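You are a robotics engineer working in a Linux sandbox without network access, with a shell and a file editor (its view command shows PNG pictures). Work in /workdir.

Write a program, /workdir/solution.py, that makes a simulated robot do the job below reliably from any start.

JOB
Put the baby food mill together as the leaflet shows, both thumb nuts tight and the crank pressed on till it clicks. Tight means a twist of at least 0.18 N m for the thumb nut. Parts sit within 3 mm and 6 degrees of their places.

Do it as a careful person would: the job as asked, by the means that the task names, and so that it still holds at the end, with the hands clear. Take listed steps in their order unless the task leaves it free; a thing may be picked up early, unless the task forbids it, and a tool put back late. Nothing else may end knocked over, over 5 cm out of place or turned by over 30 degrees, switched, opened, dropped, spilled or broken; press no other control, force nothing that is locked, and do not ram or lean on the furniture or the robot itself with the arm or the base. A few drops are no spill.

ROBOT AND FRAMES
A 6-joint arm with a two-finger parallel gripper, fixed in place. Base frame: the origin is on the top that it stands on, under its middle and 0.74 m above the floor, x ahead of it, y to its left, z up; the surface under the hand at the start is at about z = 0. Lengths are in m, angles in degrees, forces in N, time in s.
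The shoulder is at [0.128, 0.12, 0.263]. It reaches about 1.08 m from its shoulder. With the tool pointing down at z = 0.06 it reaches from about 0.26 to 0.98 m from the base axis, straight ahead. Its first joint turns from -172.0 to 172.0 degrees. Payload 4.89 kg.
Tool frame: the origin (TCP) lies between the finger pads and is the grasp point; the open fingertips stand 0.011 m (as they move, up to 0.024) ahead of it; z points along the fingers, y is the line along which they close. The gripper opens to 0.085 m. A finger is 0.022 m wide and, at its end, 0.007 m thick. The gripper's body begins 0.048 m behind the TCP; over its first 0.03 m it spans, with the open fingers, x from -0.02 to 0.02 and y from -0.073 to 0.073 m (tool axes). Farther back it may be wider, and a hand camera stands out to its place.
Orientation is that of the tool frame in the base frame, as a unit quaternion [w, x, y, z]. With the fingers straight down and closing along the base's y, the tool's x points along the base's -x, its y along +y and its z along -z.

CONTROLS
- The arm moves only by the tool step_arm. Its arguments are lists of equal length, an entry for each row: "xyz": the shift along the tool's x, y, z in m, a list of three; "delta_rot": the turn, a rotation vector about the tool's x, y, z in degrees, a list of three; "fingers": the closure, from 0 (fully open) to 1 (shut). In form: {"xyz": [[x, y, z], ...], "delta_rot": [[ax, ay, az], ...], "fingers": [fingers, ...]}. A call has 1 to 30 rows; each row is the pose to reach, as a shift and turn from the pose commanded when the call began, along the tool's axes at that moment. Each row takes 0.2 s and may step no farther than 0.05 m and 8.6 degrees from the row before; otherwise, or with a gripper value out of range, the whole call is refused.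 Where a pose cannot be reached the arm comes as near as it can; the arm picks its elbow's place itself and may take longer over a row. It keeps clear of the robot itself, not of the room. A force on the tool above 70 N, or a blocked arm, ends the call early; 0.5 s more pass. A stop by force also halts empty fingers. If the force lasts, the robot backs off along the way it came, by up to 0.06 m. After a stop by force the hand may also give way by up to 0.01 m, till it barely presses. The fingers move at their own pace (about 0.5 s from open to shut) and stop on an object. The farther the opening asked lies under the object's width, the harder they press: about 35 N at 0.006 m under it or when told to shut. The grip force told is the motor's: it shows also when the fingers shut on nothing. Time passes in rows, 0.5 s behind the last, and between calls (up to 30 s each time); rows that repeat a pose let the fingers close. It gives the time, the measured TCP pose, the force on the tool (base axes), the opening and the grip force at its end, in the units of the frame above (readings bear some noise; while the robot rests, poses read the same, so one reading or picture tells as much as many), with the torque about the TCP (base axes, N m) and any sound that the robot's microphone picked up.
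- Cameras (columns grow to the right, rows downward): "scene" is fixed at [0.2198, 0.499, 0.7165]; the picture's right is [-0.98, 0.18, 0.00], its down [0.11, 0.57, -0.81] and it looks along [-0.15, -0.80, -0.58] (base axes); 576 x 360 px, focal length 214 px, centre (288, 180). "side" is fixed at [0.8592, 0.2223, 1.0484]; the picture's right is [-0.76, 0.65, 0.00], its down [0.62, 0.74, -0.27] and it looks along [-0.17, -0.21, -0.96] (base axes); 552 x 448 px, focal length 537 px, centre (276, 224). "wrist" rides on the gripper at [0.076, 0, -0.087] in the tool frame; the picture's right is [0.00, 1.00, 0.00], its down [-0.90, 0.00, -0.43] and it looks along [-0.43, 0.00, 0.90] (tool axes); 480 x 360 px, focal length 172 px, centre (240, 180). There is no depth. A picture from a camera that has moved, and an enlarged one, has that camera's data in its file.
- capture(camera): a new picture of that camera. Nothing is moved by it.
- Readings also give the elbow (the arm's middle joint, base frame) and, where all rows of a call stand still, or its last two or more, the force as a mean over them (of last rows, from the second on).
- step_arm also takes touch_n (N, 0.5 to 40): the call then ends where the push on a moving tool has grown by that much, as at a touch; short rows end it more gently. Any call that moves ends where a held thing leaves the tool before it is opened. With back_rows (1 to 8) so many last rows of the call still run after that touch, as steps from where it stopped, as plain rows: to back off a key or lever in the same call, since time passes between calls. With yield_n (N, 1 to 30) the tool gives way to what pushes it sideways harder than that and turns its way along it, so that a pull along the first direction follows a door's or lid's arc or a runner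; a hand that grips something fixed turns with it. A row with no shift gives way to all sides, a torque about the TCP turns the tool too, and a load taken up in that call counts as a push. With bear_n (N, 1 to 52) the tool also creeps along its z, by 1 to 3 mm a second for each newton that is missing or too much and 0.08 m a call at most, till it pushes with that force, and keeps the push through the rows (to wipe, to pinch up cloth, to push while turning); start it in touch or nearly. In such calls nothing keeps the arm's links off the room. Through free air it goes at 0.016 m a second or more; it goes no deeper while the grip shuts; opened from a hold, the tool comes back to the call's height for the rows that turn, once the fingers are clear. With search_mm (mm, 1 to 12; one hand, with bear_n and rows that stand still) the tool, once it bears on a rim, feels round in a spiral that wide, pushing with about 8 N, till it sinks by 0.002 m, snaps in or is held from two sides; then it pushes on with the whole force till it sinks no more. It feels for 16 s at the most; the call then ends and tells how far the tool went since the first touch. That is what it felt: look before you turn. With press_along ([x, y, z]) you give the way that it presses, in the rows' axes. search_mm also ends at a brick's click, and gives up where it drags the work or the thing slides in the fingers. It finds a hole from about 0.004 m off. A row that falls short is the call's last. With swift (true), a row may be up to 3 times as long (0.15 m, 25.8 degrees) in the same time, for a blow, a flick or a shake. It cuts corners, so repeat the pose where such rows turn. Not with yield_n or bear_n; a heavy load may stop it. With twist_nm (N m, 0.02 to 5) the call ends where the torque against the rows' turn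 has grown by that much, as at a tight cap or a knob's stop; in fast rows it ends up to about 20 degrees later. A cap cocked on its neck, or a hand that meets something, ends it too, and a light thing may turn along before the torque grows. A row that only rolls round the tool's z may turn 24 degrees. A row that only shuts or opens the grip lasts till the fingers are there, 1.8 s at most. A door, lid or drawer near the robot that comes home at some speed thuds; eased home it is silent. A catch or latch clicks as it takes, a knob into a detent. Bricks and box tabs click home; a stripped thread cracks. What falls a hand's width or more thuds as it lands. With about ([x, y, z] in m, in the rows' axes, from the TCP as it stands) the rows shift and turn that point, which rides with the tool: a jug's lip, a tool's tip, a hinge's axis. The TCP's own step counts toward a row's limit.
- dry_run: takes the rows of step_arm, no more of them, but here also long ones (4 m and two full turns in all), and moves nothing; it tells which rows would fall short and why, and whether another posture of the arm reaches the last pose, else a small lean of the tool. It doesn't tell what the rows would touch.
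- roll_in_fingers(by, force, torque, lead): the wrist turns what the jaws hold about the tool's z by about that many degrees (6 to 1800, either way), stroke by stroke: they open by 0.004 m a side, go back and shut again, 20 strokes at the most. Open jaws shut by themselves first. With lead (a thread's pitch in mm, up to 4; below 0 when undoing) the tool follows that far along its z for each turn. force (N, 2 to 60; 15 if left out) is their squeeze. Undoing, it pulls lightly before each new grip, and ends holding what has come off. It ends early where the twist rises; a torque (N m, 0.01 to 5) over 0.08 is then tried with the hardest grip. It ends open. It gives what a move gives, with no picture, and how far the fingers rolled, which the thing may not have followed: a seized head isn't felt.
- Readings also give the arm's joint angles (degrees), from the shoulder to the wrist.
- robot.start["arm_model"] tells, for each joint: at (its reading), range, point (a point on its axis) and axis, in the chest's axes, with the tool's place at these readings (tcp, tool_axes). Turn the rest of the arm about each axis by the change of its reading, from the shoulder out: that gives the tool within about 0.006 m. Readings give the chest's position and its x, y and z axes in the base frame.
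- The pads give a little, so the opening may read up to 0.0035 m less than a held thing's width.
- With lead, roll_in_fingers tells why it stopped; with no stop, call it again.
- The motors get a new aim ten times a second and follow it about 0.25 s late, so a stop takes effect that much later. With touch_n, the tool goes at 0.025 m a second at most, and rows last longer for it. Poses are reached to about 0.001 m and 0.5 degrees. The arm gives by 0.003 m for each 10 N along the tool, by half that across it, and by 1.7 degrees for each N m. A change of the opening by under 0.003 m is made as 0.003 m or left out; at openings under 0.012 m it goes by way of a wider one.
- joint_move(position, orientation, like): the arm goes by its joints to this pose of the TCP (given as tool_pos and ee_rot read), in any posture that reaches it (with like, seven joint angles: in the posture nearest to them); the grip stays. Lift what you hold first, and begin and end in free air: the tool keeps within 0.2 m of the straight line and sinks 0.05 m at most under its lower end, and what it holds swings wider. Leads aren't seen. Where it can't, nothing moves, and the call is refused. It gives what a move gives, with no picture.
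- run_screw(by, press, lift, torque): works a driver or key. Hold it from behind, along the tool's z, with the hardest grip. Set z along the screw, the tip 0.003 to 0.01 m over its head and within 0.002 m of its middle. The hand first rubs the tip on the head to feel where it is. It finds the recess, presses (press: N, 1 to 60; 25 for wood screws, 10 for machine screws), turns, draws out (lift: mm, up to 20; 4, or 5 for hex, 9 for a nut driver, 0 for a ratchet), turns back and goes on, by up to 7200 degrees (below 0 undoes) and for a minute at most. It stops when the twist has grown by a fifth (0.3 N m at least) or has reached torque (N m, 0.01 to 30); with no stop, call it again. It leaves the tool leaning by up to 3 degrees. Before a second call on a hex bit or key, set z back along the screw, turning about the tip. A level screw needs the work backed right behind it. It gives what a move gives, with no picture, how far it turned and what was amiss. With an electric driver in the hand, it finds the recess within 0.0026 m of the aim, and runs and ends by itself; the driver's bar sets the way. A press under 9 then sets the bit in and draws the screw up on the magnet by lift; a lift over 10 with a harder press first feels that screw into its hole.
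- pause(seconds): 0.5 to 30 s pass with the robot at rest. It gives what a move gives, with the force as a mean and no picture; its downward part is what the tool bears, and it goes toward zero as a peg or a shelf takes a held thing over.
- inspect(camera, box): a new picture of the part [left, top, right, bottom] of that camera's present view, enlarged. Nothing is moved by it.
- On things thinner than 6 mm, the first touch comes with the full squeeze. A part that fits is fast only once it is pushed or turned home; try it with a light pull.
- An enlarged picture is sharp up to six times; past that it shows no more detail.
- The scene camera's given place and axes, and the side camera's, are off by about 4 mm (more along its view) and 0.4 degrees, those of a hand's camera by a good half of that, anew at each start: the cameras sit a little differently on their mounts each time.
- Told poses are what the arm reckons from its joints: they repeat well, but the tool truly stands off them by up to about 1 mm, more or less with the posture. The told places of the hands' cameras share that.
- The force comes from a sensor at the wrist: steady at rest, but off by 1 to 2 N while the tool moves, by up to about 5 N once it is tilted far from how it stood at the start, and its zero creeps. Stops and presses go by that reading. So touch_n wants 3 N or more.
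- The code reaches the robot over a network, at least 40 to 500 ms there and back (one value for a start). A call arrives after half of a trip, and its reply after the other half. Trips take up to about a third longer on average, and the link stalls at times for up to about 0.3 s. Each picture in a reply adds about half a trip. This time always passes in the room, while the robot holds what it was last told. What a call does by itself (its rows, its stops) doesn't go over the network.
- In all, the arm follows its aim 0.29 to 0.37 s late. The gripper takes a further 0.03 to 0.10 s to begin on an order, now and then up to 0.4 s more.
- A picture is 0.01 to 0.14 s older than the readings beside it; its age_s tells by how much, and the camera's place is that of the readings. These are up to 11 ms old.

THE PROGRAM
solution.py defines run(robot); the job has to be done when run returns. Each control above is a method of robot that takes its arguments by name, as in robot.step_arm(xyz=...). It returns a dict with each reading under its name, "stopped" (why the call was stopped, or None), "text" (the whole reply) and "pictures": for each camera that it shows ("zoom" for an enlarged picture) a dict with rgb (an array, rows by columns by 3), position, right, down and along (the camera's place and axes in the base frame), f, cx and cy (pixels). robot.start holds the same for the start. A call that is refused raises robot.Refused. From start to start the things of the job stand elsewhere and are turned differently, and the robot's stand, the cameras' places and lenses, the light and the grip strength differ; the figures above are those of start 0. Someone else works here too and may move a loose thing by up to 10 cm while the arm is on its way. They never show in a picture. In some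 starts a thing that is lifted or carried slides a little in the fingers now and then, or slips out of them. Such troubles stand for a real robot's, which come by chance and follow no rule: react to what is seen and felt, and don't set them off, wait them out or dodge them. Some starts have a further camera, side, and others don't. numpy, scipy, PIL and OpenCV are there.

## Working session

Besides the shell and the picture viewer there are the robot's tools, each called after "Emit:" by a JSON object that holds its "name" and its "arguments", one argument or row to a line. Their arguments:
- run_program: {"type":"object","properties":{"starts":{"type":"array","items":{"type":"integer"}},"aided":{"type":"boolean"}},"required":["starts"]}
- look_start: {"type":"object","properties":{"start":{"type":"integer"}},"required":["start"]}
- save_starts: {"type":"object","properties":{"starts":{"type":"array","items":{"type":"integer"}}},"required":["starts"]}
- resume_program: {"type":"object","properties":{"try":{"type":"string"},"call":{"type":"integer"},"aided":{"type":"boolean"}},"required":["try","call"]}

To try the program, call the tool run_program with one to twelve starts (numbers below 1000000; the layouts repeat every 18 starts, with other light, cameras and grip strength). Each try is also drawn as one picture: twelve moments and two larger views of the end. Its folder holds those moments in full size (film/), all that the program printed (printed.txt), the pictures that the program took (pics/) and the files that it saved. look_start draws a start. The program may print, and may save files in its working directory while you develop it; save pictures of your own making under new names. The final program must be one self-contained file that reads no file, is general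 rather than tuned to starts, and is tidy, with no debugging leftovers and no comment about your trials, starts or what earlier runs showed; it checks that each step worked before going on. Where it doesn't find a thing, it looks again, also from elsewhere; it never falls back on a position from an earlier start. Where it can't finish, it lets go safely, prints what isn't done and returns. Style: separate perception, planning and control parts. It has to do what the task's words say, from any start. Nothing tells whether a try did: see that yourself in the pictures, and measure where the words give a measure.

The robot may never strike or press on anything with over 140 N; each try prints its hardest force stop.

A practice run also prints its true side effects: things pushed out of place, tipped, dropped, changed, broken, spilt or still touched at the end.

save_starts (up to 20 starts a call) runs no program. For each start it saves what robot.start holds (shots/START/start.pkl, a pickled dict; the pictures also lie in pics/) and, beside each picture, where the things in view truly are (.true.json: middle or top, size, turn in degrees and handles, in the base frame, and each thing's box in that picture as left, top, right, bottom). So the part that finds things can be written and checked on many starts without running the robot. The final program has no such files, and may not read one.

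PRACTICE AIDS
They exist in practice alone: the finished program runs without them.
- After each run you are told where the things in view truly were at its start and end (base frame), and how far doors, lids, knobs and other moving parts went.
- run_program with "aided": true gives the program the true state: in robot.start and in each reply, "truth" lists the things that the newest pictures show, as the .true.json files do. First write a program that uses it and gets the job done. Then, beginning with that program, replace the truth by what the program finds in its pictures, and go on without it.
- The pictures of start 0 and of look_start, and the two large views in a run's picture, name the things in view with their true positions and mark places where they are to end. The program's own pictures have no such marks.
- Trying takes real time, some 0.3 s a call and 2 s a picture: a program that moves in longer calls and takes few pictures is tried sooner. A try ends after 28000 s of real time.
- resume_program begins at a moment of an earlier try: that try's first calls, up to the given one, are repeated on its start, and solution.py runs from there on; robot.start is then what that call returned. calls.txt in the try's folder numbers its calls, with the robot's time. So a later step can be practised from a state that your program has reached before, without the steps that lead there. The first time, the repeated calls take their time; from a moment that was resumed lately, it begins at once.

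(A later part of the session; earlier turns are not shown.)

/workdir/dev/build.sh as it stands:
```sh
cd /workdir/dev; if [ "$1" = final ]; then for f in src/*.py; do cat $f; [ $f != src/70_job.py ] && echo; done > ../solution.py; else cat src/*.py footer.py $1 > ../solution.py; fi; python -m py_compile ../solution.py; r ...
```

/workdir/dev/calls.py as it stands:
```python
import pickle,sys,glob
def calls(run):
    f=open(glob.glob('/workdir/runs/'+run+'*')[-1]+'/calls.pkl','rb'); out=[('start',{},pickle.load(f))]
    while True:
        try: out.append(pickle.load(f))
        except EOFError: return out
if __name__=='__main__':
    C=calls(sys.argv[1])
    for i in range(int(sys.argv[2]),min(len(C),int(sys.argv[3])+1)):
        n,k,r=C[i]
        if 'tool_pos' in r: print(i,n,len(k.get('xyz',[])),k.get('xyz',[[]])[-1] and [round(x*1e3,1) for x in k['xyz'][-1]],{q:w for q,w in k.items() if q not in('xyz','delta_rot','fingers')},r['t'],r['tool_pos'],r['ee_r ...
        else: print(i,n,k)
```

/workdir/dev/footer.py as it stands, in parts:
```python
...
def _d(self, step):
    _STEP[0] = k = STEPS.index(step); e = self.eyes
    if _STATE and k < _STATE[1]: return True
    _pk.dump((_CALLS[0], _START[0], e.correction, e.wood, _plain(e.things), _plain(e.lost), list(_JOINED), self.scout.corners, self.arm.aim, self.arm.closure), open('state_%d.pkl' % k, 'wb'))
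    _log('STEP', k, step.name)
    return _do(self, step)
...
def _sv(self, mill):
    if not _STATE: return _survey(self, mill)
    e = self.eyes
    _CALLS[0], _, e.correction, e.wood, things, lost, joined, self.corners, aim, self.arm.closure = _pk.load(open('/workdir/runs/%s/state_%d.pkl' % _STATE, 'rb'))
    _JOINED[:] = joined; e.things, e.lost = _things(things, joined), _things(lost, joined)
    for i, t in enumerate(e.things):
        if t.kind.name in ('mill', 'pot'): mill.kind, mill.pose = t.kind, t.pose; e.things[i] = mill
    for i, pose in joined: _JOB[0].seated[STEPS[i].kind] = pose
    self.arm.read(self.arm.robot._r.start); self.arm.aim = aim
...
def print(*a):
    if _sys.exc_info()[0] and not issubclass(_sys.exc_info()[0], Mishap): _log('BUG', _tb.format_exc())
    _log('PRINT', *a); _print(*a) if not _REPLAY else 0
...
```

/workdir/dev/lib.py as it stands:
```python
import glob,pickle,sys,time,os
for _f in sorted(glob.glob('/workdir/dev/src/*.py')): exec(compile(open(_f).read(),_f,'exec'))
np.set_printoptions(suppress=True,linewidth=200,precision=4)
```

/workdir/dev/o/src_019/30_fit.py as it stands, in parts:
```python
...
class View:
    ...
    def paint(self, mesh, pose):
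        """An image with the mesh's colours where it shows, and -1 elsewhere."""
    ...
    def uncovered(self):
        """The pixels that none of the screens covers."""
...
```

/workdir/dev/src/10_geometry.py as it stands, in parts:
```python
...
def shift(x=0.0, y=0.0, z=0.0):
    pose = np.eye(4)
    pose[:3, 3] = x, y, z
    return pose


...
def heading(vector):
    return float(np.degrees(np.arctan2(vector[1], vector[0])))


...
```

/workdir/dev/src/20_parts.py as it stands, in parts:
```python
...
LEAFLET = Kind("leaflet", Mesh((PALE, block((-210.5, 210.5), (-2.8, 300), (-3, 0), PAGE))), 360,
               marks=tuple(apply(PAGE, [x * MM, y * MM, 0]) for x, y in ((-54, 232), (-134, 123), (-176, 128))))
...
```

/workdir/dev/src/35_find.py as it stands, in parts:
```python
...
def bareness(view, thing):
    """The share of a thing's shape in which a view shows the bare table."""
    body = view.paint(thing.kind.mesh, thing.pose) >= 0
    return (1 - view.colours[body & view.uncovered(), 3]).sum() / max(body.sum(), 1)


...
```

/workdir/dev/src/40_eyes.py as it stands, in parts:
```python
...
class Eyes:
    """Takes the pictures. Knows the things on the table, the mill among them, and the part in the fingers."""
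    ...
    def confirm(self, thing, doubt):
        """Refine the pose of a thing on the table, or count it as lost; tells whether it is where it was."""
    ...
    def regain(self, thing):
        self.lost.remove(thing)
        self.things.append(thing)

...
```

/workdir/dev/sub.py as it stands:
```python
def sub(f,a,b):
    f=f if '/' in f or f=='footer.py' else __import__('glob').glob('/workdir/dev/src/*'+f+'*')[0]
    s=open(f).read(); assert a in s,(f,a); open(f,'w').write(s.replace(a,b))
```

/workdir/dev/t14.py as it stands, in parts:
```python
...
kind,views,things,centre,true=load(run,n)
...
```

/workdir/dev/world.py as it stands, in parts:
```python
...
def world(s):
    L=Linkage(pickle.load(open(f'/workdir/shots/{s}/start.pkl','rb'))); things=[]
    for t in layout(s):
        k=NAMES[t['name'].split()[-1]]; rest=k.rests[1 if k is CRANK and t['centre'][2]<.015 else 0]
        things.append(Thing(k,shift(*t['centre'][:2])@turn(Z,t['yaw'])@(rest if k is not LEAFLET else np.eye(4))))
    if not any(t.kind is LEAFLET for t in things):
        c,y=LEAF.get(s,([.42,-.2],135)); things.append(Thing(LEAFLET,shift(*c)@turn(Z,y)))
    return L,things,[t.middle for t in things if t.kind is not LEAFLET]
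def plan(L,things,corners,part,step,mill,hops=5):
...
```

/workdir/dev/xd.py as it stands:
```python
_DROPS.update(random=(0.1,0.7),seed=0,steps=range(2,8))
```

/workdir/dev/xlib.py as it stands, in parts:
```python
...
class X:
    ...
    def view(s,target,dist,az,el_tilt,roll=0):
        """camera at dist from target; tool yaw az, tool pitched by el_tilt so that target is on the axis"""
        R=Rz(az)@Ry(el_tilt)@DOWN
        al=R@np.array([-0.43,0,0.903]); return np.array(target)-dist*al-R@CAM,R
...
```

```bash
cd /workdir/dev && grep -n "" ../runs/024_start12/log.txt | sed -n '/STEP 7/,$p' | grep -v "fit#\|identify" | cut -c1-250 | head -40; cat g.py t14.py
```

```text
492:[419 1088s] STEP 7 crank pressed on
493:[419 1088s] path top 0.52 n 23 slack 0.040 (0.0s cpu)
494:[421 1093s] transfer crank t90>t90 pick (755.7 -48.9 27.2 | yaw 30.6 tilt 180.0) roll 134 str 0.715 -> (782.9 -171.7 27.3 | yaw -90.0 tilt 180.0) roll -114 final False (7.0s cpu)
495:[421 1093s] path top 0.52 n 30 slack 0.035 (0.0s cpu)
498:[425 1111s] feel left 0.3 F [-0.1 -0.9  0.5]  (0.0s cpu)
501:[427 1112s] grip 21.0 -> 20.8 F [-0.3 -0.2  0.9] (0.0s cpu)
502:[428 1114s] path top 0.12 n 51 slack 0.031 (0.2s cpu)
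504:[431 1125s] fit_held True (-26.7 49.1 16.2 | yaw -90.1 tilt 90.3) (0.2s cpu)
505:[433 1130s] feel left 2.5 F [-0.2 -0.3  2. ] stopped in row 13: the force on the tool changed by as much  (0.0s cpu)
508:[436 1134s] transfer crank t90>t0 pick (782.3 -182.1 27.9 | yaw 89.6 tilt 135.0) roll 45 str 0.863 -> (745.2 -191.8 36.4 | yaw -60.0 tilt 135.0) roll -160 final False (7.0s cpu)
509:[436 1134s] path top 0.09 n 32 slack 0.034 (0.1s cpu)
512:[441 1154s] feel left -0.1 F [-0.2 -0.5 -0.2]  (0.0s cpu)
515:[443 1155s] grip 21.0 -> 20.8 F [-0.6 -0.5  0.7] (0.0s cpu)
516:[444 1158s] path top 0.09 n 42 slack 0.022 (0.1s cpu)
518:[447 1166s] fit_held True (13.4 -49.5 38.7 | yaw 89.1 tilt 135.5) (0.2s cpu)
519:[449 1171s] feel left 3.2 F [ 0.3 -0.5  0.1] stopped in row 13: the force on the tool changed by as much  (0.0s cpu)
522:[452 1175s] transfer crank t0>t0 pick (779.1 -154.5 27.9 | yaw -151.6 tilt 180.0) roll -51 str 0.763 -> (582.2 -2.9 166.9 | yaw 132.6 tilt 179.9) roll 32 final True (0.3s cpu)
523:[452 1175s] path top 0.09 n 24 slack 0.025 (0.0s cpu)
526:[456 1185s] feel left 0.5 F [-0.1 -0.3  0.3]  (0.0s cpu)
529:[458 1187s] grip 22.0 -> 22.1 F [ 0.2 -0.2  0.6] (0.0s cpu)
530:[459 1189s] path top 0.21 n 26 slack 0.030 (0.2s cpu)
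531:[460 1189s] INJECTED at [0.6428, -0.0392, 0.2138]
532:[460 1193s]   >> step_arm {} [0.6428, -0.0392, 0.2138] gap 0.0419 F [0.3, -0.2, 0.3] M [0.05, 0.05, 0.01] heard: thud
533:[460 1193s] PRINT crank pressed on: the part slipped out of the fingers
534:[460 1193s] lose crank (0.0s cpu)
535:[460 1193s] path top 0.31 n 29 slack 0.040 (0.0s cpu)
544:[466 1198s] lose crank (0.0s cpu)
545:[466 1198s] path top 0.31 n 21 slack 0.040 (0.0s cpu)
546:[468 1204s] path top 0.21 n 24 slack 0.040 (0.0s cpu)
547:[470 1209s] path top 0.21 n 24 slack 0.040 (0.0s cpu)
548:[472 1214s] guesses crank rum_472.pkl [ 984. -108.   11.] t88 0.86 [ 985. -107.    8.] t105 0.83 [ 984. -109.   16.] t63 0.79 (6.0s cpu)
558:[472 1214s] trace crank FOUND mid [ 984. -108.   11.] (1011.7 -122.5 11.0 | yaw -168.5 tilt 90.0) TRUE [(array([ 985., -107.,   11.]), -169.0, 90)] (7.4s cpu)
559:[472 1214s] transfer crank NO WAY (0.1s cpu)
560:[472 1214s] PRINT crank pressed on: there is no way to take the crank
561:[472 1214s] path top 0.52 n 25 slack 0.040 (0.0s cpu)
562:[474 1227s] transfer crank NO WAY (0.1s cpu)
563:[474 1227s] PRINT crank pressed on: there is no way to take the crank
564:[474 1227s] path top 0.52 n 6 slack 0.040 (0.0s cpu)
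565:[476 1229s] transfer crank NO WAY (0.1s cpu)
566:[476 1229s] PRINT crank pressed on: there is no way to take the crank
import sys,cv2,glob,numpy as np
# g.py rundir scale n1 n2 ... -> dev/a.png (fit overlays, tiles 480x360, 3 or 4 per row)
run=glob.glob('/workdir/runs/'+sys.argv[1]+'*')[-1]; sc=float(sys.argv[2]); T=[]
for n in sys.argv[3:]:
    f=glob.glob(run+'/fits/%03d_*'%int(n))[0]; im=cv2.imread(f)
    for k in range(im.shape[1]//480):
        t=cv2.resize(im[:,k*480:k*480+480],None,fx=sc,fy=sc,interpolation=cv2.INTER_AREA if sc<1 else cv2.INTER_CUBIC); cv2.putText(t,f.split('/')[-1][:-4],(3,14),0,.5,(0,0,255),1); T.append(t)
c=min(len(T),max(1,int(1700/(480*sc))))
while len(T)%c: T.append(np.zeros_like(T[0]))
cv2.imwrite('/workdir/dev/a.png',np.vstack([np.hstack(T[i:i+c]) for i in range(0,len(T),c)]))
from rum import *
from rum import _p
run,n,k=sys.argv[1],sys.argv[2],int(sys.argv[3])
kind,views,things,centre,true=load(run,n)
st=pickle.load(open(glob.glob('/workdir/runs/%s*'%run)[-1]+'/state_%d.pkl'%k,'rb')); L=Linkage(st[1]); corners=st[7]
class A: tool=np.eye(4); gap=.085
e=Eyes(None,A); e.things=things; t=Thing(kind,shift(*centre)@shift(*-kind.middle)); e.lost=[t]; e.trace(t,views,t.pose)
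print(kind.name,t in e.things,_p(t.pose),np.round(t.middle*1e3),true)
mill=[x for x in things if x.kind.name in('mill','pot')][0]; step=STEPS[k]; seats=[mill.pose@shift(*np.array(step.seat)*MM)@turn(Z,y) for y in step.yaws]
for i in range(5):
    t0=time.time(); m=Planner(L,[x for x in things if x is not t],corners).transfer(t,seats,step.clear)
    if not m: print('no way'); break
    print(_p(m.start),'grasp',_p(m.grasp.tool),m.grasp.width,'tool',_p(m.start@m.grasp.tool),'->',_p(m.goal),m.final,'%.1fs'%(time.time()-t0)); t.pose=m.goal
    if m.final: break
if not m:
    P=Planner(L,[x for x in things if x is not t],corners); print([(x.kind.name,np.round(x.middle*1e3)) for x in things]); print(np.round(P.free_spots(t),3))
    for g in kind.grasps:
        tool=t.pose@g.tool
        if tool[2,2]<-.6 and abs(tool[2,1])<.1: q=L.posture(tool); print(_p(g.tool),'tilt %.0f'%(180-tilt_of(tool)),'cost %.1f'%P.cost(tool,g.width,LIFT),'slack %.4f'%P.slack(tool,g.width+SPARE_GAP),'str %.2f roll %.0f sw %.0f'%(q.stretch,q.roll,q.swerve))
```

```bash
cd /workdir/dev && python g.py 024_start2 1.0 49 58 60 && python calls.py 024_start2 129 132
```

```text
129 inspect {'camera': 'wrist', 'box': [166, 126, 312, 235]}
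130 step_arm 3 [0.2, -0.2, 25.2] {} 229.6 [0.6468, -0.2145, 0.0617] [0.084, 0.283, 0.955, -0.002] F [-0.3, 0.1, 1.2] M [0.01, -0.01, 0.02] gap 0.0224 0.0 
131 step_arm 11 [0.1, 0.2, 35.0] {'touch_n': 5} 230.9 [0.6489, -0.2145, 0.0542] [0.085, 0.283, 0.955, -0.002] F [0.2, -0.6, 1.1] M [0.07, 0.03, 0.03] gap 0.0224 0.1 stopped in row 4: the force on the tool changed by as much as was asked; the commanded pose now lies on the row's line, as far along as the tool got
132 step_arm 8 [0.0, -0.0, -60.0] {} 233.3 [0.6384, -0.2113, 0.1129] [0.085, 0.279, 0.957, -0.002] F [-0.2, 0.3, -0.1] M [-0.04, -0.02, -0.02] gap 0.0224 0.0 
```

View /workdir/dev/a.png

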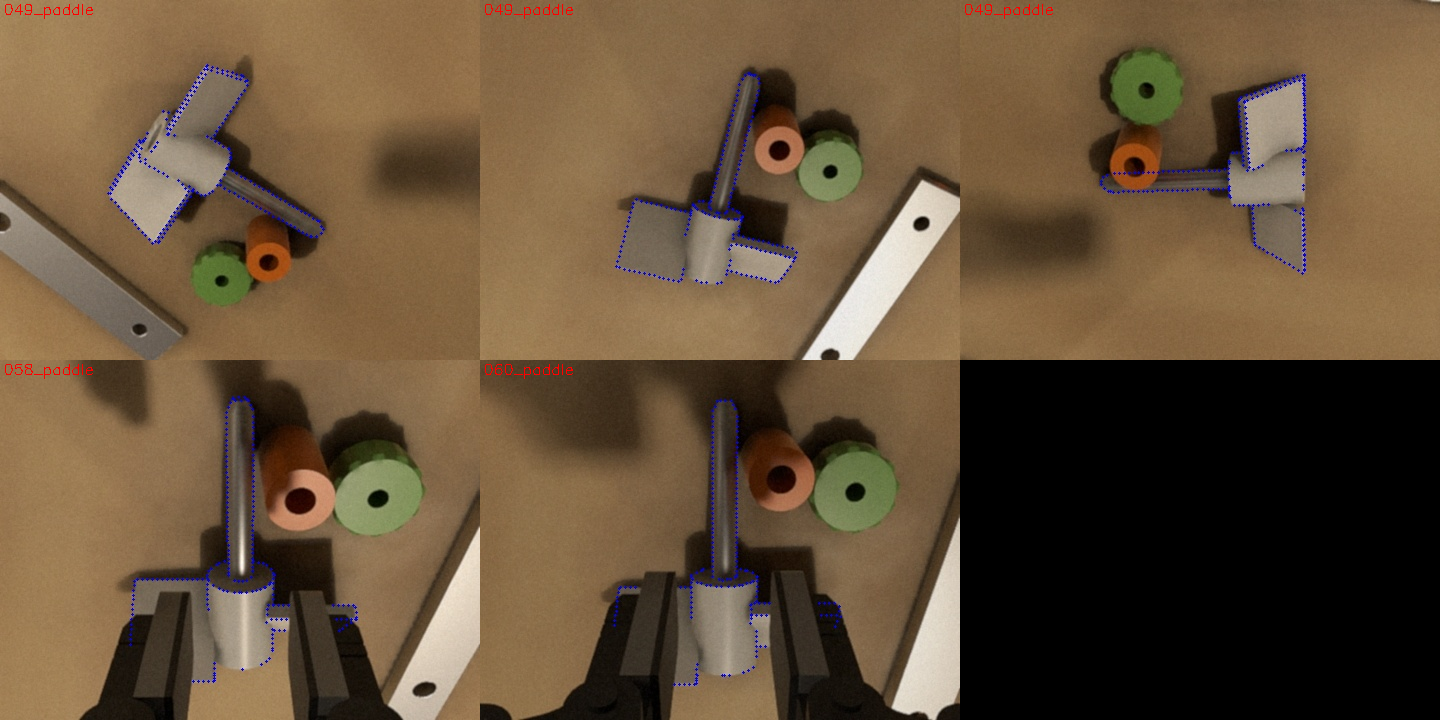

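```bash
cd /workdir/dev && python t14.py 024_start12 472 7 2>&1 | cut -c1-200 | head -40; python - <<'E'
import cv2,glob
fs=sorted(glob.glob('/workdir/runs/024_start12/film/*'));print(fs[-4:])
E
```

```text
crank True (1012 -122 11 y-169 t90) [ 984. -108.   11.] [(array([ 985., -107.,   11.]), -169.0, 90)]
no way
[('leaflet', array([ 424., -246.,  132.])), ('mill', array([582.,  -3.,  75.])), ('crank', array([ 984., -108.,   11.]))]
[[ 0.729 -0.219  0.   ]
 [ 0.758 -0.165  0.   ]
 [ 0.753 -0.286  0.   ]
 [ 0.801 -0.1    0.   ]
 [ 0.788 -0.237  0.   ]
 [ 0.824 -0.188  0.   ]]
(49 17 36 y-90 t135) tilt 45 cost inf slack -1.0000 str 0.93 roll 68 sw 43
(49 17 36 y90 t135) tilt 45 cost inf slack -1.0000 str 0.93 roll -112 sw 43
(49 19 34 y-90 t120) tilt 30 cost inf slack -1.0000 str 0.94 roll 68 sw 28
(49 19 34 y90 t120) tilt 30 cost inf slack -1.0000 str 0.94 roll -112 sw 28
(49 18 30 y-90 t105) tilt 15 cost inf slack -1.0000 str 0.95 roll 66 sw 14
(49 18 30 y90 t105) tilt 15 cost inf slack -1.0000 str 0.95 roll -114 sw 14
(49 16 27 y-90 t90) tilt 0 cost inf slack -1.0000 str 0.97 roll 63 sw 0
(49 16 27 y110 t90) tilt 0 cost inf slack -1.0000 str 0.97 roll -117 sw 0
(49 19 34 y-90 t120) tilt 30 cost inf slack -1.0000 str 0.94 roll 68 sw 28
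(49 19 34 y90 t120) tilt 30 cost inf slack -1.0000 str 0.94 roll -112 sw 28
(49 16 27 y-90 t90) tilt 0 cost inf slack -1.0000 str 0.97 roll 63 sw 0
(49 16 27 y110 t90) tilt 0 cost inf slack -1.0000 str 0.97 roll -117 sw 0
['/workdir/runs/024_start12/film/08_631s.png', '/workdir/runs/024_start12/film/09_839s.png', '/workdir/runs/024_start12/film/10_1074s.png', '/workdir/runs/024_start12/film/11_1246s.png']
```

View /workdir/runs/024_start12/film.png

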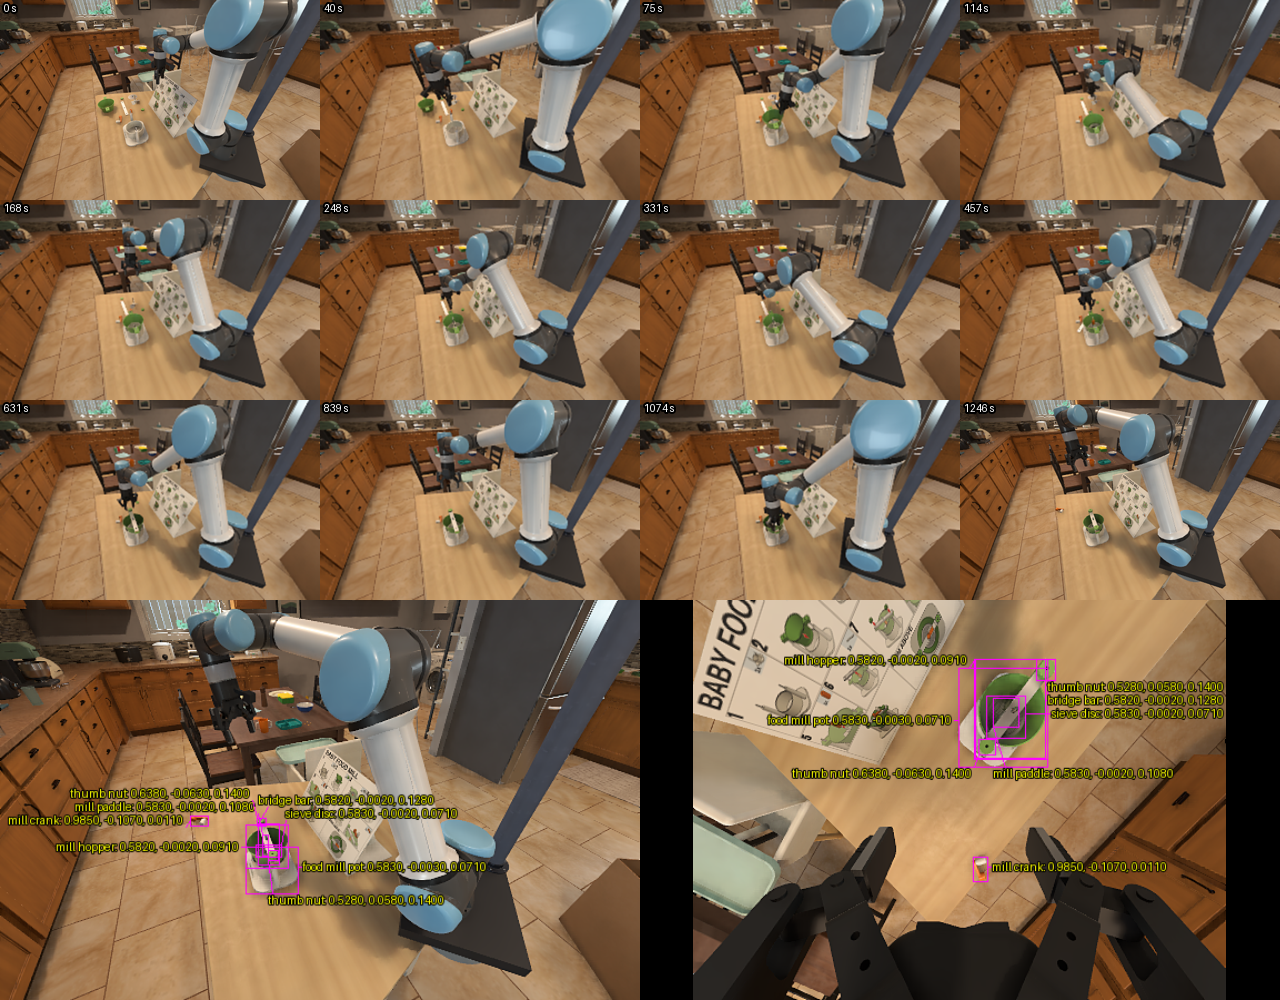

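```bash
cd /workdir/dev && cat sub.py && python - <<'E'
from sub import sub
sub('find','''def bareness(view, thing):
    """The share of a thing's shape in which a view shows the bare table."""
    body = view.paint(thing.kind.mesh, thing.pose) >= 0
    return (1 - view.colours[body & view.uncovered(), 3]).sum() / max(body.sum(), 1)
''','''def absence(view, thing):
    """The share of a thing's shape in which a view shows the bare table or a colour that is not the thing's."""
    canvas = view.paint(thing.kind.mesh, thing.pose)
    shown = (canvas >= 0) & view.uncovered()
    shares = view.colours[shown]
    own, dark = shares[np.arange(len(shares)), canvas[shown]], shares[:, 3] - shares[:, :3].max(1)
    return (1 - np.maximum(own, dark)).sum() / max((canvas >= 0).sum(), 1)
''')
sub('eyes','bareness(','absence(')
sub('eyes','''    """Takes the pictures. Knows the things on the table, the mill among them, and the part in the fingers."""
''','''    """Takes the pictures. Knows the things on the table, the mill among them, and the part in the fingers.

    Its places are those at which parts have been found; the table is known to lie between them.
    """
''')
sub('eyes','''        self.things, self.lost = [], []
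''','''        self.things, self.lost, self.places = [], [], []
''')
sub('eyes','''        self.things.append(thing)

    def take(self''','''        self.things.append(thing)
        if thing.kind is not LEAFLET:
            self.places.append(thing.middle * [1, 1, 0])

    def neighbours(self, part):
        """The other loose parts that lie within the fingers' span of a part, nearest first."""
        tree = cKDTree(part.cloud)
        gaps = {thing: tree.query(thing.cloud)[0].min() for thing in self.things if thing.kind.grasps}
        return sorted((thing for thing in gaps if thing is not part and gaps[thing] < 0.07), key=gaps.get)

    def take(self''')
sub('eyes','''        if best:
            self.regain(thing)

    def fit_mill''','''        if best:
            self.regain(thing)
            for neighbour in self.neighbours(thing):
                self.confirm(neighbour, 0.005)

    def fit_mill''')
sub('job','''        self.corners = []
''','')
sub('job','if thing is not but], self.corners)','if thing is not but], self.eyes.places)')
sub('job','''        self.corners = [thing.middle for thing in self.eyes.things if thing.kind is not LEAFLET]
''','')
sub('job','shift(*np.mean(self.corners, axis=0))','shift(*np.mean(self.eyes.places, axis=0))')
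sub('job','heading(np.mean(self.corners, axis=0))','heading(np.mean(self.eyes.places, axis=0))')
sub('job','''        distances = {thing: cKDTree(part.cloud).query(thing.cloud)[0].min() for thing in self.eyes.things
                     if thing.kind.grasps and thing is not part}
        for thing in sorted((thing for thing in distances if distances[thing] < 0.07), key=distances.get):
''','''        for thing in self.eyes.neighbours(part):
''')
sub('plan','''    Corners are places known to be on the table. Farther than a brim beyond them, furniture may stand above its top.''','''    The places are known to be on the table. Farther than a brim beyond them, furniture may stand above its top.''')
sub('plan','''things, corners):
        self.linkage, self.corners = linkage, corners''','''things, places):
        self.linkage, self.places = linkage, places''')
sub('plan','[*corners, ','[*places, ')
sub('plan','''        """Clear spots for setting a part down, best first, between the corners."""
        spots = np.array([a + share * (b - a) for a, b in itertools.combinations(self.corners, 2)
                          for share in np.linspace(0, 1, 9)]) * [1, 1, 0]''','''        """Clear spots between the places for setting a part down, best first."""
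        spots = np.array([a + share * (b - a) for a, b in itertools.combinations(self.places, 2)
                          for share in np.linspace(0, 1, 9)])''')
E
sed -i 's/self.scout.corners, self.arm.aim/e.places, self.arm.aim/; s/joined, self.corners, aim/joined, e.places, aim/' footer.py; grep -n corners src/*.py footer.py | grep -v "10_geo\|30_fit\|20_parts"; sed -i 's/\[t.middle for t in things if t.kind is not LEAFLET\]/[t.middle*[1,1,0] for t in things if t.kind is not LEAFLET]/' world.py; sed -i 's/corners=st\[7\]/corners=[c*[1,1,0] for c in st[7]]/; s/^class A:.*/class A: tool=np.eye(4); gap=.085\nEyes.confirm=lambda *a:0/; s/^mill=\[x/corners+=e.places\nmill=[x/' t14.py; sh build.sh xd.py; python t14.py 024_start12 472 7 2>&1 | cut -c1-200 | head -20
```

```text
def sub(f,a,b):
    f=f if '/' in f or f=='footer.py' else __import__('glob').glob('/workdir/dev/src/*'+f+'*')[0]
    s=open(f).read(); assert a in s,(f,a); open(f,'w').write(s.replace(a,b))
crank True (1012 -122 11 y-169 t90) [ 984. -108.   11.] [(array([ 985., -107.,   11.]), -169.0, 90)]
(1012 -122 11 y-169 t90) grasp (49 16 27 y-90 t90) 0.021 tool (958 -106 27 y101 t180) -> (740 -248 11 y150 t90) False 3.5s
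(740 -248 11 y150 t90) grasp (49 17 36 y90 t135) 0.021 tool (716 -192 28 y-120 t135) -> (708 -207 0 y-30 t0) False 3.4s
(708 -207 0 y-30 t0) grasp (-0 0 28 y180 t180) 0.022 tool (708 -207 28 y150 t180) -> (582 -3 139 y-47 t0) True 0.3s
```

```bash
cd /workdir/dev && echo "_DROPS.update(random=(0.1,0.7),seed=0,steps=range(2,8))" > xd.py; sh build.sh xd.py
```

```text
(no output)
```

Emit:
{"name": "run_program", "arguments": {
  "starts": [2,16],
  "aided": true
}}

```text
start 2: the program ran to its end; ended at 866 s after 411 calls; force stops 0; side effects: none; picture: runs/025_start2/film.png
truly, at the start (base frame, m): food mill pot middle [0.582, 0.028, 0.071], turned 51.0 degrees; mill hopper middle [0.909, -0.158, 0.033], turned 143.0 degrees; sieve disc middle [0.852, -0.382, 0.009], turned 135.0 degrees; mill paddle middle [0.726, -0.308, 0.044], turned 33.0 degrees; pressure sleeve middle [0.687, -0.238, 0.015], turned -169.0 degrees; bridge bar middle [0.766, -0.197, 0.004], turned 136.0 degrees; thumb nut middle [0.665, -0.176, 0.008], turned 91.0 degrees; thumb nut middle [0.879, -0.305, 0.008], turned -44.0 degrees; mill crank middle [0.73, -0.039, 0.011], turned 23.0 degrees
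truly, at the end (base frame, m): 
the sieve disc caught on its way down
paddle on the disc's peg: the part slipped out of the fingers
sleeve on the shaft: the part slipped out of the fingers
bridge bar on the studs: the part slipped out of the fingers
the bridge bar caught on its way down
the bridge bar caught on its way down
first thumb nut tight: the part slipped out of the fingers
first thumb nut tight: there is no way to take the thumb nut
first thumb nut tight: there is no way to take the thumb nut
first thumb nut tight: there is no way to take the thumb nut
first thumb nut tight: there is no way to take the thumb nut
first thumb nut tight: there is no way to take the thumb nut
first thumb nut tight: there is no way to take the thumb nut
first thumb nut tight: there is no way to take the thumb nut
first thumb nut tight: there is no way to take the thumb nut
first thumb nut tight: there is no way to take the thumb nut
first thumb nut tight: there is no way to take the thumb nut
first thumb nut tight: there is no way to take the thumb nut
Not done: first thumb nut tight, second thumb nut tight, crank pressed on

start 16: the program ran to its end; ended at 353 s after 234 calls; force stops 0; side effects: none; picture: runs/025_start16/film.png
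truly, at the start (base frame, m): food mill pot middle [0.638, 0.066, 0.071], turned 69.0 degrees; mill hopper middle [0.963, -0.132, 0.033], turned 127.0 degrees; sieve disc middle [0.858, -0.34, 0.009], turned -89.0 degrees; mill paddle middle [0.74, -0.263, 0.044], turned 41.0 degrees; pressure sleeve middle [0.751, -0.149, 0.015], turned -86.0 degrees; bridge bar middle [0.841, -0.177, 0.004], turned 135.0 degrees; thumb nut middle [0.705, -0.125, 0.008], turned -57.0 degrees; thumb nut middle [0.951, -0.283, 0.008], turned -53.0 degrees; mill crank middle [0.812, -0.049, 0.011], turned -99.0 degrees; food mill leaflet middle [0.434, -0.123, 0.133], turned 132.0 degrees
truly, at the end (base frame, m): food mill pot middle [0.638, 0.066, 0.071], turned 70.0 degrees; mill hopper middle [0.638, 0.066, 0.062], turned -178.0 degrees; sieve disc middle [0.858, -0.34, 0.009], turned -89.0 degrees; mill paddle middle [0.74, -0.263, 0.044], turned 41.0 degrees; pressure sleeve middle [0.751, -0.149, 0.015], turned -86.0 degrees; bridge bar middle [0.841, -0.177, 0.004], turned 135.0 degrees; thumb nut middle [0.705, -0.125, 0.008], turned -57.0 degrees; thumb nut middle [0.951, -0.283, 0.008], turned -53.0 degrees; mill crank middle [0.812, -0.049, 0.011], turned -99.0 degrees
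hopper on the studs: the part slipped out of the fingers
hopper on the studs: the pot is not to be seen
hopper on the studs: the pot is not to be seen
hopper on the studs: the pot is not to be seen
hopper on the studs: the pot is not to be seen
hopper on the studs: the pot is not to be seen
hopper on the studs: the pot is not to be seen
hopper on the studs: the pot is not to be seen
hopper on the studs: the pot is not to be seen
hopper on the studs: the pot is not to be seen
hopper on the studs: the pot is not to be seen
hopper on the studs: the pot is not to be seen
Not done: hopper on the studs, sieve disc in the hopper, paddle on the disc's peg, sleeve on the shaft, bridge bar on the studs, first thumb nut tight, second thumb nut tight, crank pressed on
```

```bash
cd /workdir/dev && grep -n "" ../runs/025_start16/log.txt | sed -n '/STEP 0/,$p' | grep -v "identify" | cut -c1-260 | head -60
```

```text
51:[35 48s] STEP 0 hopper on the studs
52:[35 48s] path top 0.48 n 25 slack 0.040 (0.0s cpu)
53:[38 53s]   fit#22 nut (952.4 -283.2 0.0 | yaw -0.5 tilt 0.0) d [-0.46 0.97 0.01 -0.00 -0.00 -0.58] sd [0.40 0.33 0.60 0.00 0.00 9.87] sup 0.96 n 81
55:[38 53s] transfer hopper t0>t0 pick (918.2 -180.6 68.7 | yaw 135.7 tilt 160.0) roll 20 str 0.888 -> (667.6 5.7 127.9 | yaw -155.9 tilt 160.0) roll -44 final True (0.4s cpu)
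56:[38 53s] path top 0.48 n 25 slack 0.040 (0.0s cpu)
57:[40 59s]   fit#23 hopper (963.6 -132.3 -0.1 | yaw 0.5 tilt 0.0) d [-0.92 0.88 0.07 0.00 -0.00 -0.18] sd [0.22 0.18 0.29 0.00 0.00 0.38] sup 0.76 n 298
59:[42 64s] feel left -0.3 F [0.8 2.1 1.6]  (0.0s cpu)
60:[43 64s]   fit#24 hopper (963.4 -132.0 -0.2 | yaw 0.2 tilt 0.0) d [-0.22 0.31 -0.12 -0.00 -0.00 -0.32] sd [0.19 0.20 0.23 0.00 0.00 0.28] sup 0.72 n 267
62:[44 66s] grip 2.7 -> 3.6 F [0.8 1.9 1.7] (0.0s cpu)
63:[45 68s] path top 0.23 n 22 slack 0.032 (0.1s cpu)
64:[50 72s]   fit#25 hopper (642.5 67.1 156.7 | yaw 70.5 tilt 0.8) d [-3.29 -0.90 -0.49 -0.69 0.80 -1.11] sd [0.06 0.08 0.22 0.09 0.08 0.06] sup 0.61 n 960
65:[50 72s] fit_held True (-1.1 39.0 86.5 | yaw 135.8 tilt 160.9) (0.7s cpu)
66:[50 72s]   fit#26 pot (639.1 66.2 0.1 | yaw 69.3 tilt 0.1) d [-0.41 1.33 0.08 -0.07 0.11 0.17] sd [0.12 0.12 0.40 0.10 0.09 0.12] sup 0.92 n 522
67:[51 77s]   >> step_arm {} [0.6633, 0.0056, 0.1681] gap 0.0 F [-0.4, 3.3, 0.1] M [-0.47, -0.08, 0.04] stopped in row 7: the held thing left the tool; the commanded pose is now the measured one
68:[51 77s] PRINT hopper on the studs: the part slipped out of the fingers
69:[51 77s] lose hopper (0.0s cpu)
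70:[52 80s] path top 0.31 n 20 slack 0.040 (0.0s cpu)
71:[55 84s]   fit#27 pot (638.9 66.3 0.1 | yaw 69.5 tilt 0.1) d [-0.19 0.07 0.05 0.00 -0.00 0.18] sd [0.21 0.21 0.50 0.00 0.00 0.22] sup 0.63 n 369
73:[56 84s]   fit#28 hopper (572.0 105.9 0.1 | yaw 120.1 tilt 0.0) d [-6.15 7.71 0.06 0.00 0.00 0.11] sd [0.52 0.61 0.58 0.00 0.00 0.43] sup 0.13 n 284
75:[56 84s] path top 0.31 n 25 slack 0.040 (0.0s cpu)
76:[59 91s]   fit#29 pot (639.3 66.1 0.0 | yaw 69.5 tilt 0.1) d [0.36 -0.16 -0.10 -0.00 -0.00 -0.01] sd [0.23 0.19 0.47 0.00 0.00 0.23] sup 0.55 n 362
78:[59 91s] lose pot (0.0s cpu)
79:[59 91s] path top 0.31 n 26 slack 0.040 (0.0s cpu)
80:[61 98s] guesses hopper rum_61.pkl [640.  51.  91.] t113 0.78 [643.  67.  42.] t12 0.72 [692.  77.  58.] t79 0.51 (6.1s cpu)
81:[61 98s] path top 0.31 n 45 slack 0.040 (0.0s cpu)
82:[64 115s] path top 0.29 n 24 slack 0.040 (0.0s cpu)
83:[66 120s] path top 0.29 n 25 slack 0.040 (0.0s cpu)
84:[68 126s] guesses hopper rum_68.pkl [627.  74.  86.] t137 0.80 [638.  67.  48.] t7 0.82 [646.  66.  53.] t16 0.81 (6.6s cpu)
85:[68 126s]   fit#30 hopper (642.5 18.6 106.0 | yaw 155.2 tilt 115.7) d [-0.65 -3.33 1.13 -2.53 -0.70 -1.79] sd [0.28 0.22 0.61 0.38 0.46 0.43] sup 0.27 n 711
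86:[68 126s]   fit#31 hopper (603.7 84.0 115.3 | yaw -3.1 tilt 136.6) d [-3.61 -0.82 5.26 1.53 -1.11 1.98] sd [0.23 0.25 0.52 0.41 0.41 0.37] sup 0.23 n 816
87:[68 126s]   fit#32 hopper (638.8 66.4 29.5 | yaw -177.9 tilt 0.1) d [0.51 -0.86 13.73 -3.71 -5.37 1.38] sd [0.12 0.12 0.29 0.21 0.20 0.13] sup 0.86 n 993
88:[68 126s]   fit#33 hopper (650.5 65.5 16.6 | yaw -178.3 tilt 10.0) d [-1.43 0.60 -3.90 0.10 6.12 4.33] sd [0.20 0.18 0.47 0.31 0.31 0.19] sup 0.43 n 1014
89:[68 126s]   fit#34 hopper (638.9 66.3 29.5 | yaw -178.0 tilt 0.1) d [-1.55 -1.84 20.17 4.57 9.21 2.94] sd [0.12 0.12 0.30 0.21 0.20 0.13] sup 0.86 n 994
90:[68 126s]   fit#35 hopper (679.0 58.1 117.4 | yaw -162.8 tilt 132.8) d [-1.25 -2.79 4.37 -1.28 -1.44 0.63] sd [0.21 0.29 0.55 0.46 0.27 0.38] sup 0.27 n 809
91:[68 126s]   fit#36 hopper (625.3 93.8 103.7 | yaw 4.9 tilt 140.4) d [2.55 0.36 9.33 3.02 -0.22 -2.45] sd [0.22 0.22 0.53 0.41 0.42 0.28] sup 0.35 n 859
92:[68 126s]   fit#37 hopper (635.5 71.0 16.0 | yaw -178.7 tilt 5.6) d [-0.57 -2.75 11.87 -2.22 -1.62 1.38] sd [0.18 0.18 0.56 0.29 0.30 0.23] sup 0.42 n 988
93:[68 126s]   fit#38 hopper (657.7 41.8 97.4 | yaw -169.5 tilt 136.1) d [0.14 0.01 2.03 2.35 -2.17 -0.76] sd [0.25 0.21 0.57 0.38 0.49 0.27] sup 0.28 n 848
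94:[68 126s] trace hopper FOUND mid [639.  66.  62.] (638.8 66.4 29.5 | yaw -177.9 tilt 0.1) TRUE [(array([638.,  66.,  62.]), -178.0, 0)] (7.4s cpu)
95:[68 126s] path top 0.31 n 45 slack 0.040 (0.1s cpu)
96:[72 143s]   fit#39 pot (631.5 40.9 0.0 | yaw 156.1 tilt 0.0) d [-4.09 3.85 0.00 -0.00 -0.00 0.13] sd [0.36 0.39 0.56 0.00 0.00 0.50] sup 0.25 n 307
98:[73 143s]   fit#40 pot (628.0 27.9 -0.0 | yaw 73.2 tilt 0.0) d [0.43 6.84 -0.05 0.00 0.00 -4.79] sd [0.35 0.41 0.56 0.00 0.00 0.55] sup 0.22 n 321
100:[74 143s]   fit#41 pot (646.5 19.2 0.0 | yaw 41.9 tilt 0.0) d [2.93 -1.82 0.02 -0.00 -0.00 -0.06] sd [0.31 0.33 0.54 0.00 0.00 0.47] sup 0.15 n 330
102:[75 143s]   fit#42 pot (642.5 8.9 -0.0 | yaw 120.0 tilt 0.0) d [6.94 3.93 -0.01 -0.00 -0.00 0.02] sd [0.40 0.43 0.57 0.00 0.00 0.65] sup 0.18 n 342
104:[75 143s] path top 0.31 n 25 slack 0.040 (0.0s cpu)
105:[78 151s]   fit#43 pot (622.3 32.2 -0.0 | yaw 132.3 tilt 0.0) d [3.31 1.19 -0.04 -0.00 -0.00 0.28] sd [0.43 0.34 0.56 0.00 0.00 0.52] sup 0.20 n 317
107:[79 151s]   fit#44 pot (646.1 19.2 -0.0 | yaw 34.2 tilt 0.0) d [3.12 12.17 -0.01 -0.00 -0.00 -1.81] sd [0.47 0.44 0.58 0.00 0.00 0.51] sup 0.17 n 282
109:[80 151s]   fit#45 pot (622.5 32.5 0.1 | yaw 85.3 tilt 0.0) d [3.51 9.46 0.06 0.00 0.00 -4.72] sd [0.32 0.30 0.54 0.00 0.00 0.46] sup 0.20 n 291
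111:[80 151s] path top 0.31 n 26 slack 0.040 (0.0s cpu)
112:[83 159s]   fit#46 paddle (740.3 -263.1 -0.1 | yaw 41.8 tilt 0.0) d [-0.85 0.37 -0.06 -0.00 -0.00 -0.33] sd [0.18 0.81 0.58 0.00 0.00 0.71] sup 0.94 n 191
114:[84 159s]   fit#47 pot (663.0 85.7 0.0 | yaw 129.6 tilt 0.0) d [-2.77 -3.13 0.05 0.00 -0.00 -2.41] sd [0.36 0.38 0.56 0.00 0.00 0.70] sup 0.20 n 309
116:[85 159s]   fit#48 pot (639.6 102.5 -0.1 | yaw 177.6 tilt 0.0) d [-2.17 -2.35 -0.05 -0.00 0.00 3.62] sd [0.33 0.32 0.53 0.00 0.00 0.38] sup 0.14 n 332
118:[86 159s]   fit#49 pot (657.4 106.5 -0.0 | yaw 95.7 tilt 0.0) d [-0.43 -6.37 -0.02 0.00 0.00 -0.33] sd [0.44 0.40 0.56 0.00 0.00 0.69] sup 0.19 n 327
120:[87 159s]   fit#50 pot (664.6 124.2 0.0 | yaw 53.0 tilt 0.0) d [-1.17 -4.63 0.01 -0.00 -0.00 -0.98] sd [0.44 0.51 0.58 0.00 0.00 0.74] sup 0.12 n 345
122:[87 159s] path top 0.38 n 26 slack 0.040 (0.0s cpu)
123:[90 167s]   fit#51 sleeve (752.1 -148.5 0.0 | yaw -0.3 tilt 0.0) d [-0.13 0.55 -0.01 0.00 -0.00 -0.21] sd [0.38 0.22 0.60 0.00 0.00 10.31] sup 1.00 n 71
125:[91 167s]   fit#52 pot (639.5 35.4 0.0 | yaw 8.8 tilt 0.0) d [4.76 1.77 0.01 0.00 -0.00 2.84] sd [0.33 0.43 0.55 0.00 0.00 0.58] sup 0.24 n 332
127:[92 167s]   fit#53 pot (630.8 43.7 -0.1 | yaw 154.1 tilt 0.0) d [4.03 2.09 -0.09 -0.00 0.00 10.10] sd [0.36 0.39 0.57 0.00 0.00 0.53] sup 0.27 n 315
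129:[93 167s]   fit#54 pot (623.1 22.2 -0.0 | yaw 69.6 tilt 0.0) d [4.35 4.57 -0.01 -0.00 0.00 -2.36] sd [0.31 0.43 0.55 0.00 0.00 0.38] sup 0.22 n 332
131:[93 167s] path top 0.38 n 29 slack 0.040 (0.0s cpu)
132:[96 174s]   fit#55 pot (650.0 92.2 -0.0 | yaw 165.7 tilt 0.0) d [1.23 -6.16 -0.03 -0.00 0.00 3.72] sd [0.36 0.39 0.56 0.00 0.00 0.41] sup 0.22 n 304
```

View /workdir/runs/025_start16/film.png

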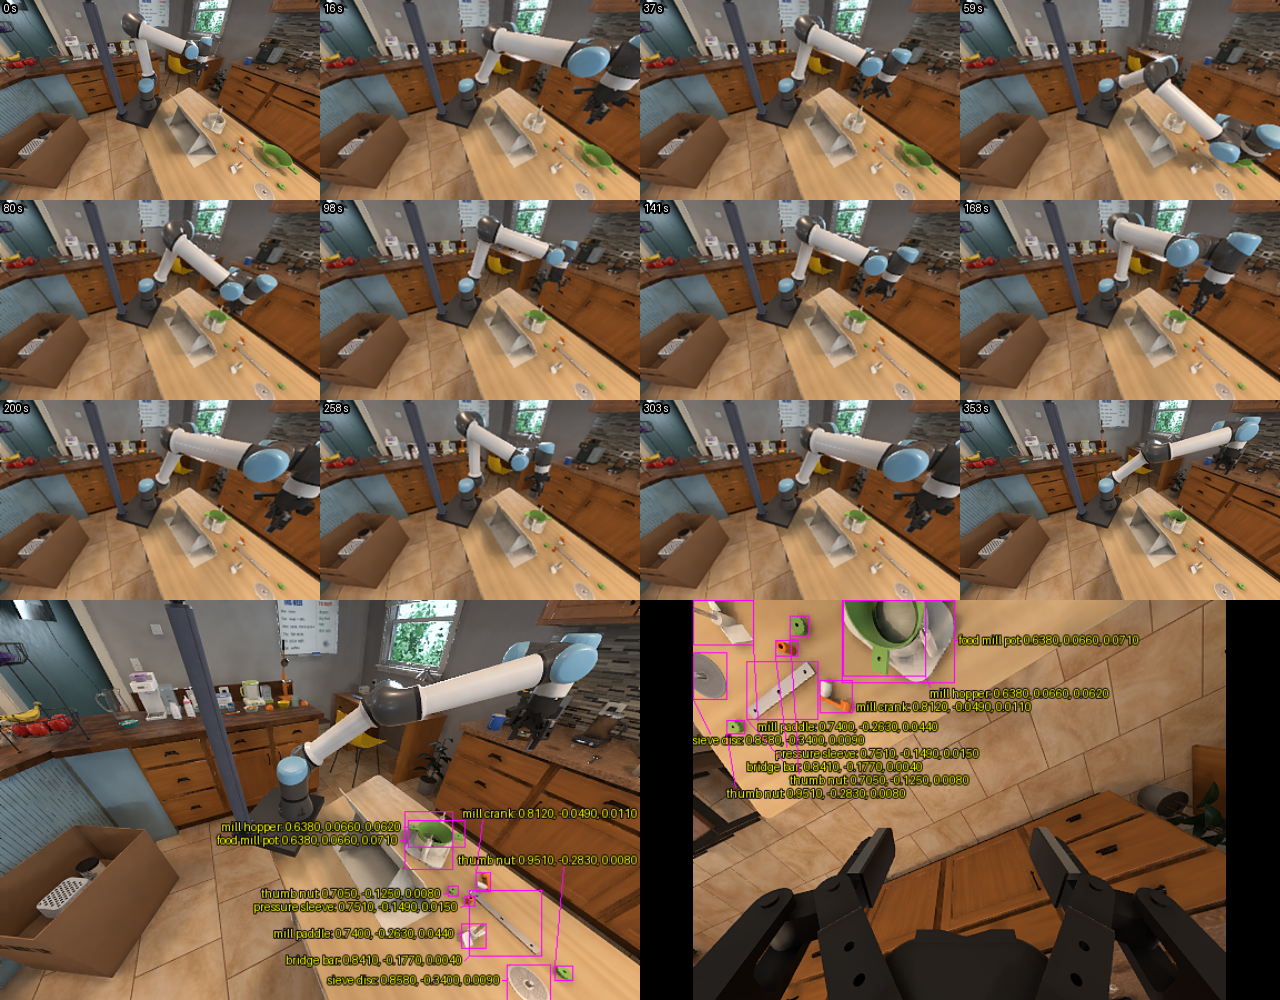

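```bash
cd /workdir/dev && grep -n "" ../runs/025_start2/log.txt | sed -n '/STEP 5/,$p' | grep -v "identify\|fit#\|path top" | cut -c1-260 | head -22; ls ../runs/025_start2/rum*; N=$(ls ../runs/025_start2/rum* | tail -1 | sed 's/.*rum_//; s/.pkl//'); python rum.py 025_start2 $N | head -3;  grep -n "" ../runs/024_start7/log.txt | sed -n '/STEP 4/,/not where/p' | cut -c1-200
```

```text
397:[356 569s] STEP 5 first thumb nut tight
401:[359 573s] transfer thumb nut t0>t0 pick (665.4 -174.0 27.5 | yaw 147.3 tilt 180.0) roll 4 str 0.631 -> (635.1 91.2 164.2 | yaw -144.2 tilt 179.9) roll -40 final True (1.4s cpu)
405:[363 584s] feel left -0.1 F [-0.1  0.2  0.8]  (0.0s cpu)
408:[365 586s] grip 28.0 -> 27.9 F [0.5 0.  0.2] (0.0s cpu)
410:[367 588s] INJECTED at [0.6518, 0.0335, 0.1792]
411:[367 592s]   >> step_arm {} [0.6518, 0.0335, 0.1792] gap 0.0477 F [0.3, -0.4, 0.6] M [0.08, 0.02, 0.01] heard: thud
412:[367 592s] PRINT first thumb nut tight: the part slipped out of the fingers
413:[367 592s] lose thumb nut (0.0s cpu)
423:[374 599s] lose thumb nut (0.0s cpu)
427:[380 613s] guesses thumb nut rum_380.pkl [ 580. -146.    9.] t176 1.11 [ 579. -146.   10.] t153 1.09 [ 580. -146.   10.] t164 1.08 (4.1s cpu)
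440:[380 613s] trace thumb nut FOUND mid [ 580. -145.    8.] (580.2 -145.3 16.0 | yaw 23.6 tilt 180.0) TRUE [(array([ 580., -145.,    8.]), 162.0, 180), (array([ 879., -305.,    8.]), -44.0, 0)] (5.7s cpu)
441:[380 613s] transfer thumb nut NO WAY (19.8s cpu)
442:[380 613s] PRINT first thumb nut tight: there is no way to take the thumb nut
446:[383 644s] transfer thumb nut NO WAY (19.3s cpu)
447:[383 644s] PRINT first thumb nut tight: there is no way to take the thumb nut
451:[386 666s] transfer thumb nut NO WAY (19.4s cpu)
452:[386 666s] PRINT first thumb nut tight: there is no way to take the thumb nut
456:[389 687s] transfer thumb nut NO WAY (19.6s cpu)
457:[389 687s] PRINT first thumb nut tight: there is no way to take the thumb nut
461:[392 708s] transfer thumb nut NO WAY (20.5s cpu)
462:[392 708s] PRINT first thumb nut tight: there is no way to take the thumb nut
466:[395 731s] transfer thumb nut NO WAY (20.3s cpu)
../runs/025_start2/rum_139.pkl
../runs/025_start2/rum_146.pkl
../runs/025_start2/rum_222.pkl
../runs/025_start2/rum_286.pkl
../runs/025_start2/rum_380.pkl
thumb nut true [(array([ 580., -145.,    8.]), 162.0, 180), (array([ 879., -305.,    8.]), -44.0, 0)] 6.5s
(580 -146 17 y12 t176) 1.11 -> (580 -145 16 y11 t179) [ 580. -145.    8.] sup 0.87 n 609 score 1.08 low -0.0
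(576 -148 17 y-22 t153) 1.09 -> (580 -145 16 y-22 t179) [ 580. -145.    8.] sup 0.87 n 612 score 1.06 low -0.1
307:[257 571s] STEP 4 bridge bar on the studs
308:[258 576s] path top 0.49 n 23 slack 0.040 (0.0s cpu)
309:[260 579s] transfer bridge bar t0>t0 pick (808.3 -151.8 25.6 | yaw 134.5 tilt 180.0) roll 24 str 0.798 -> (589.4 103.8 149.3 | yaw -94.3 tilt 179.9) roll -89 final True (0.3s cpu)
310:[260 579s] path top 0.49 n 26 slack 0.040 (0.0s cpu)
311:[262 584s]   fit#110 bar (810.0 -150.5 -0.4 | yaw -45.4 tilt 0.0) d [1.72 1.30 -0.02 -0.00 -0.00 0.06] sd [0.20 0.20 0.44 0.00 0.00 0.13] sup 1.00 n 209
312:[262 584s] identify bridge bar like 0.96 shown 1.00 ok (0.1s cpu)
313:[264 590s] feel left -0.1 F [-0.2 -0.4  0.4]  (0.0s cpu)
314:[265 590s]   fit#111 bar (811.0 -150.0 -0.5 | yaw -45.4 tilt 0.0) d [0.97 0.45 -0.04 0.00 0.00 0.05] sd [0.62 0.62 0.57 0.00 0.00 0.32] sup 0.08 n 217
315:[265 590s] identify bridge bar like -0.01 shown 1.00 REJECTED (0.1s cpu)
316:[265 590s] lose bridge bar (0.0s cpu)
317:[265 590s] PRINT bridge bar on the studs: the bridge bar is not where it was
```

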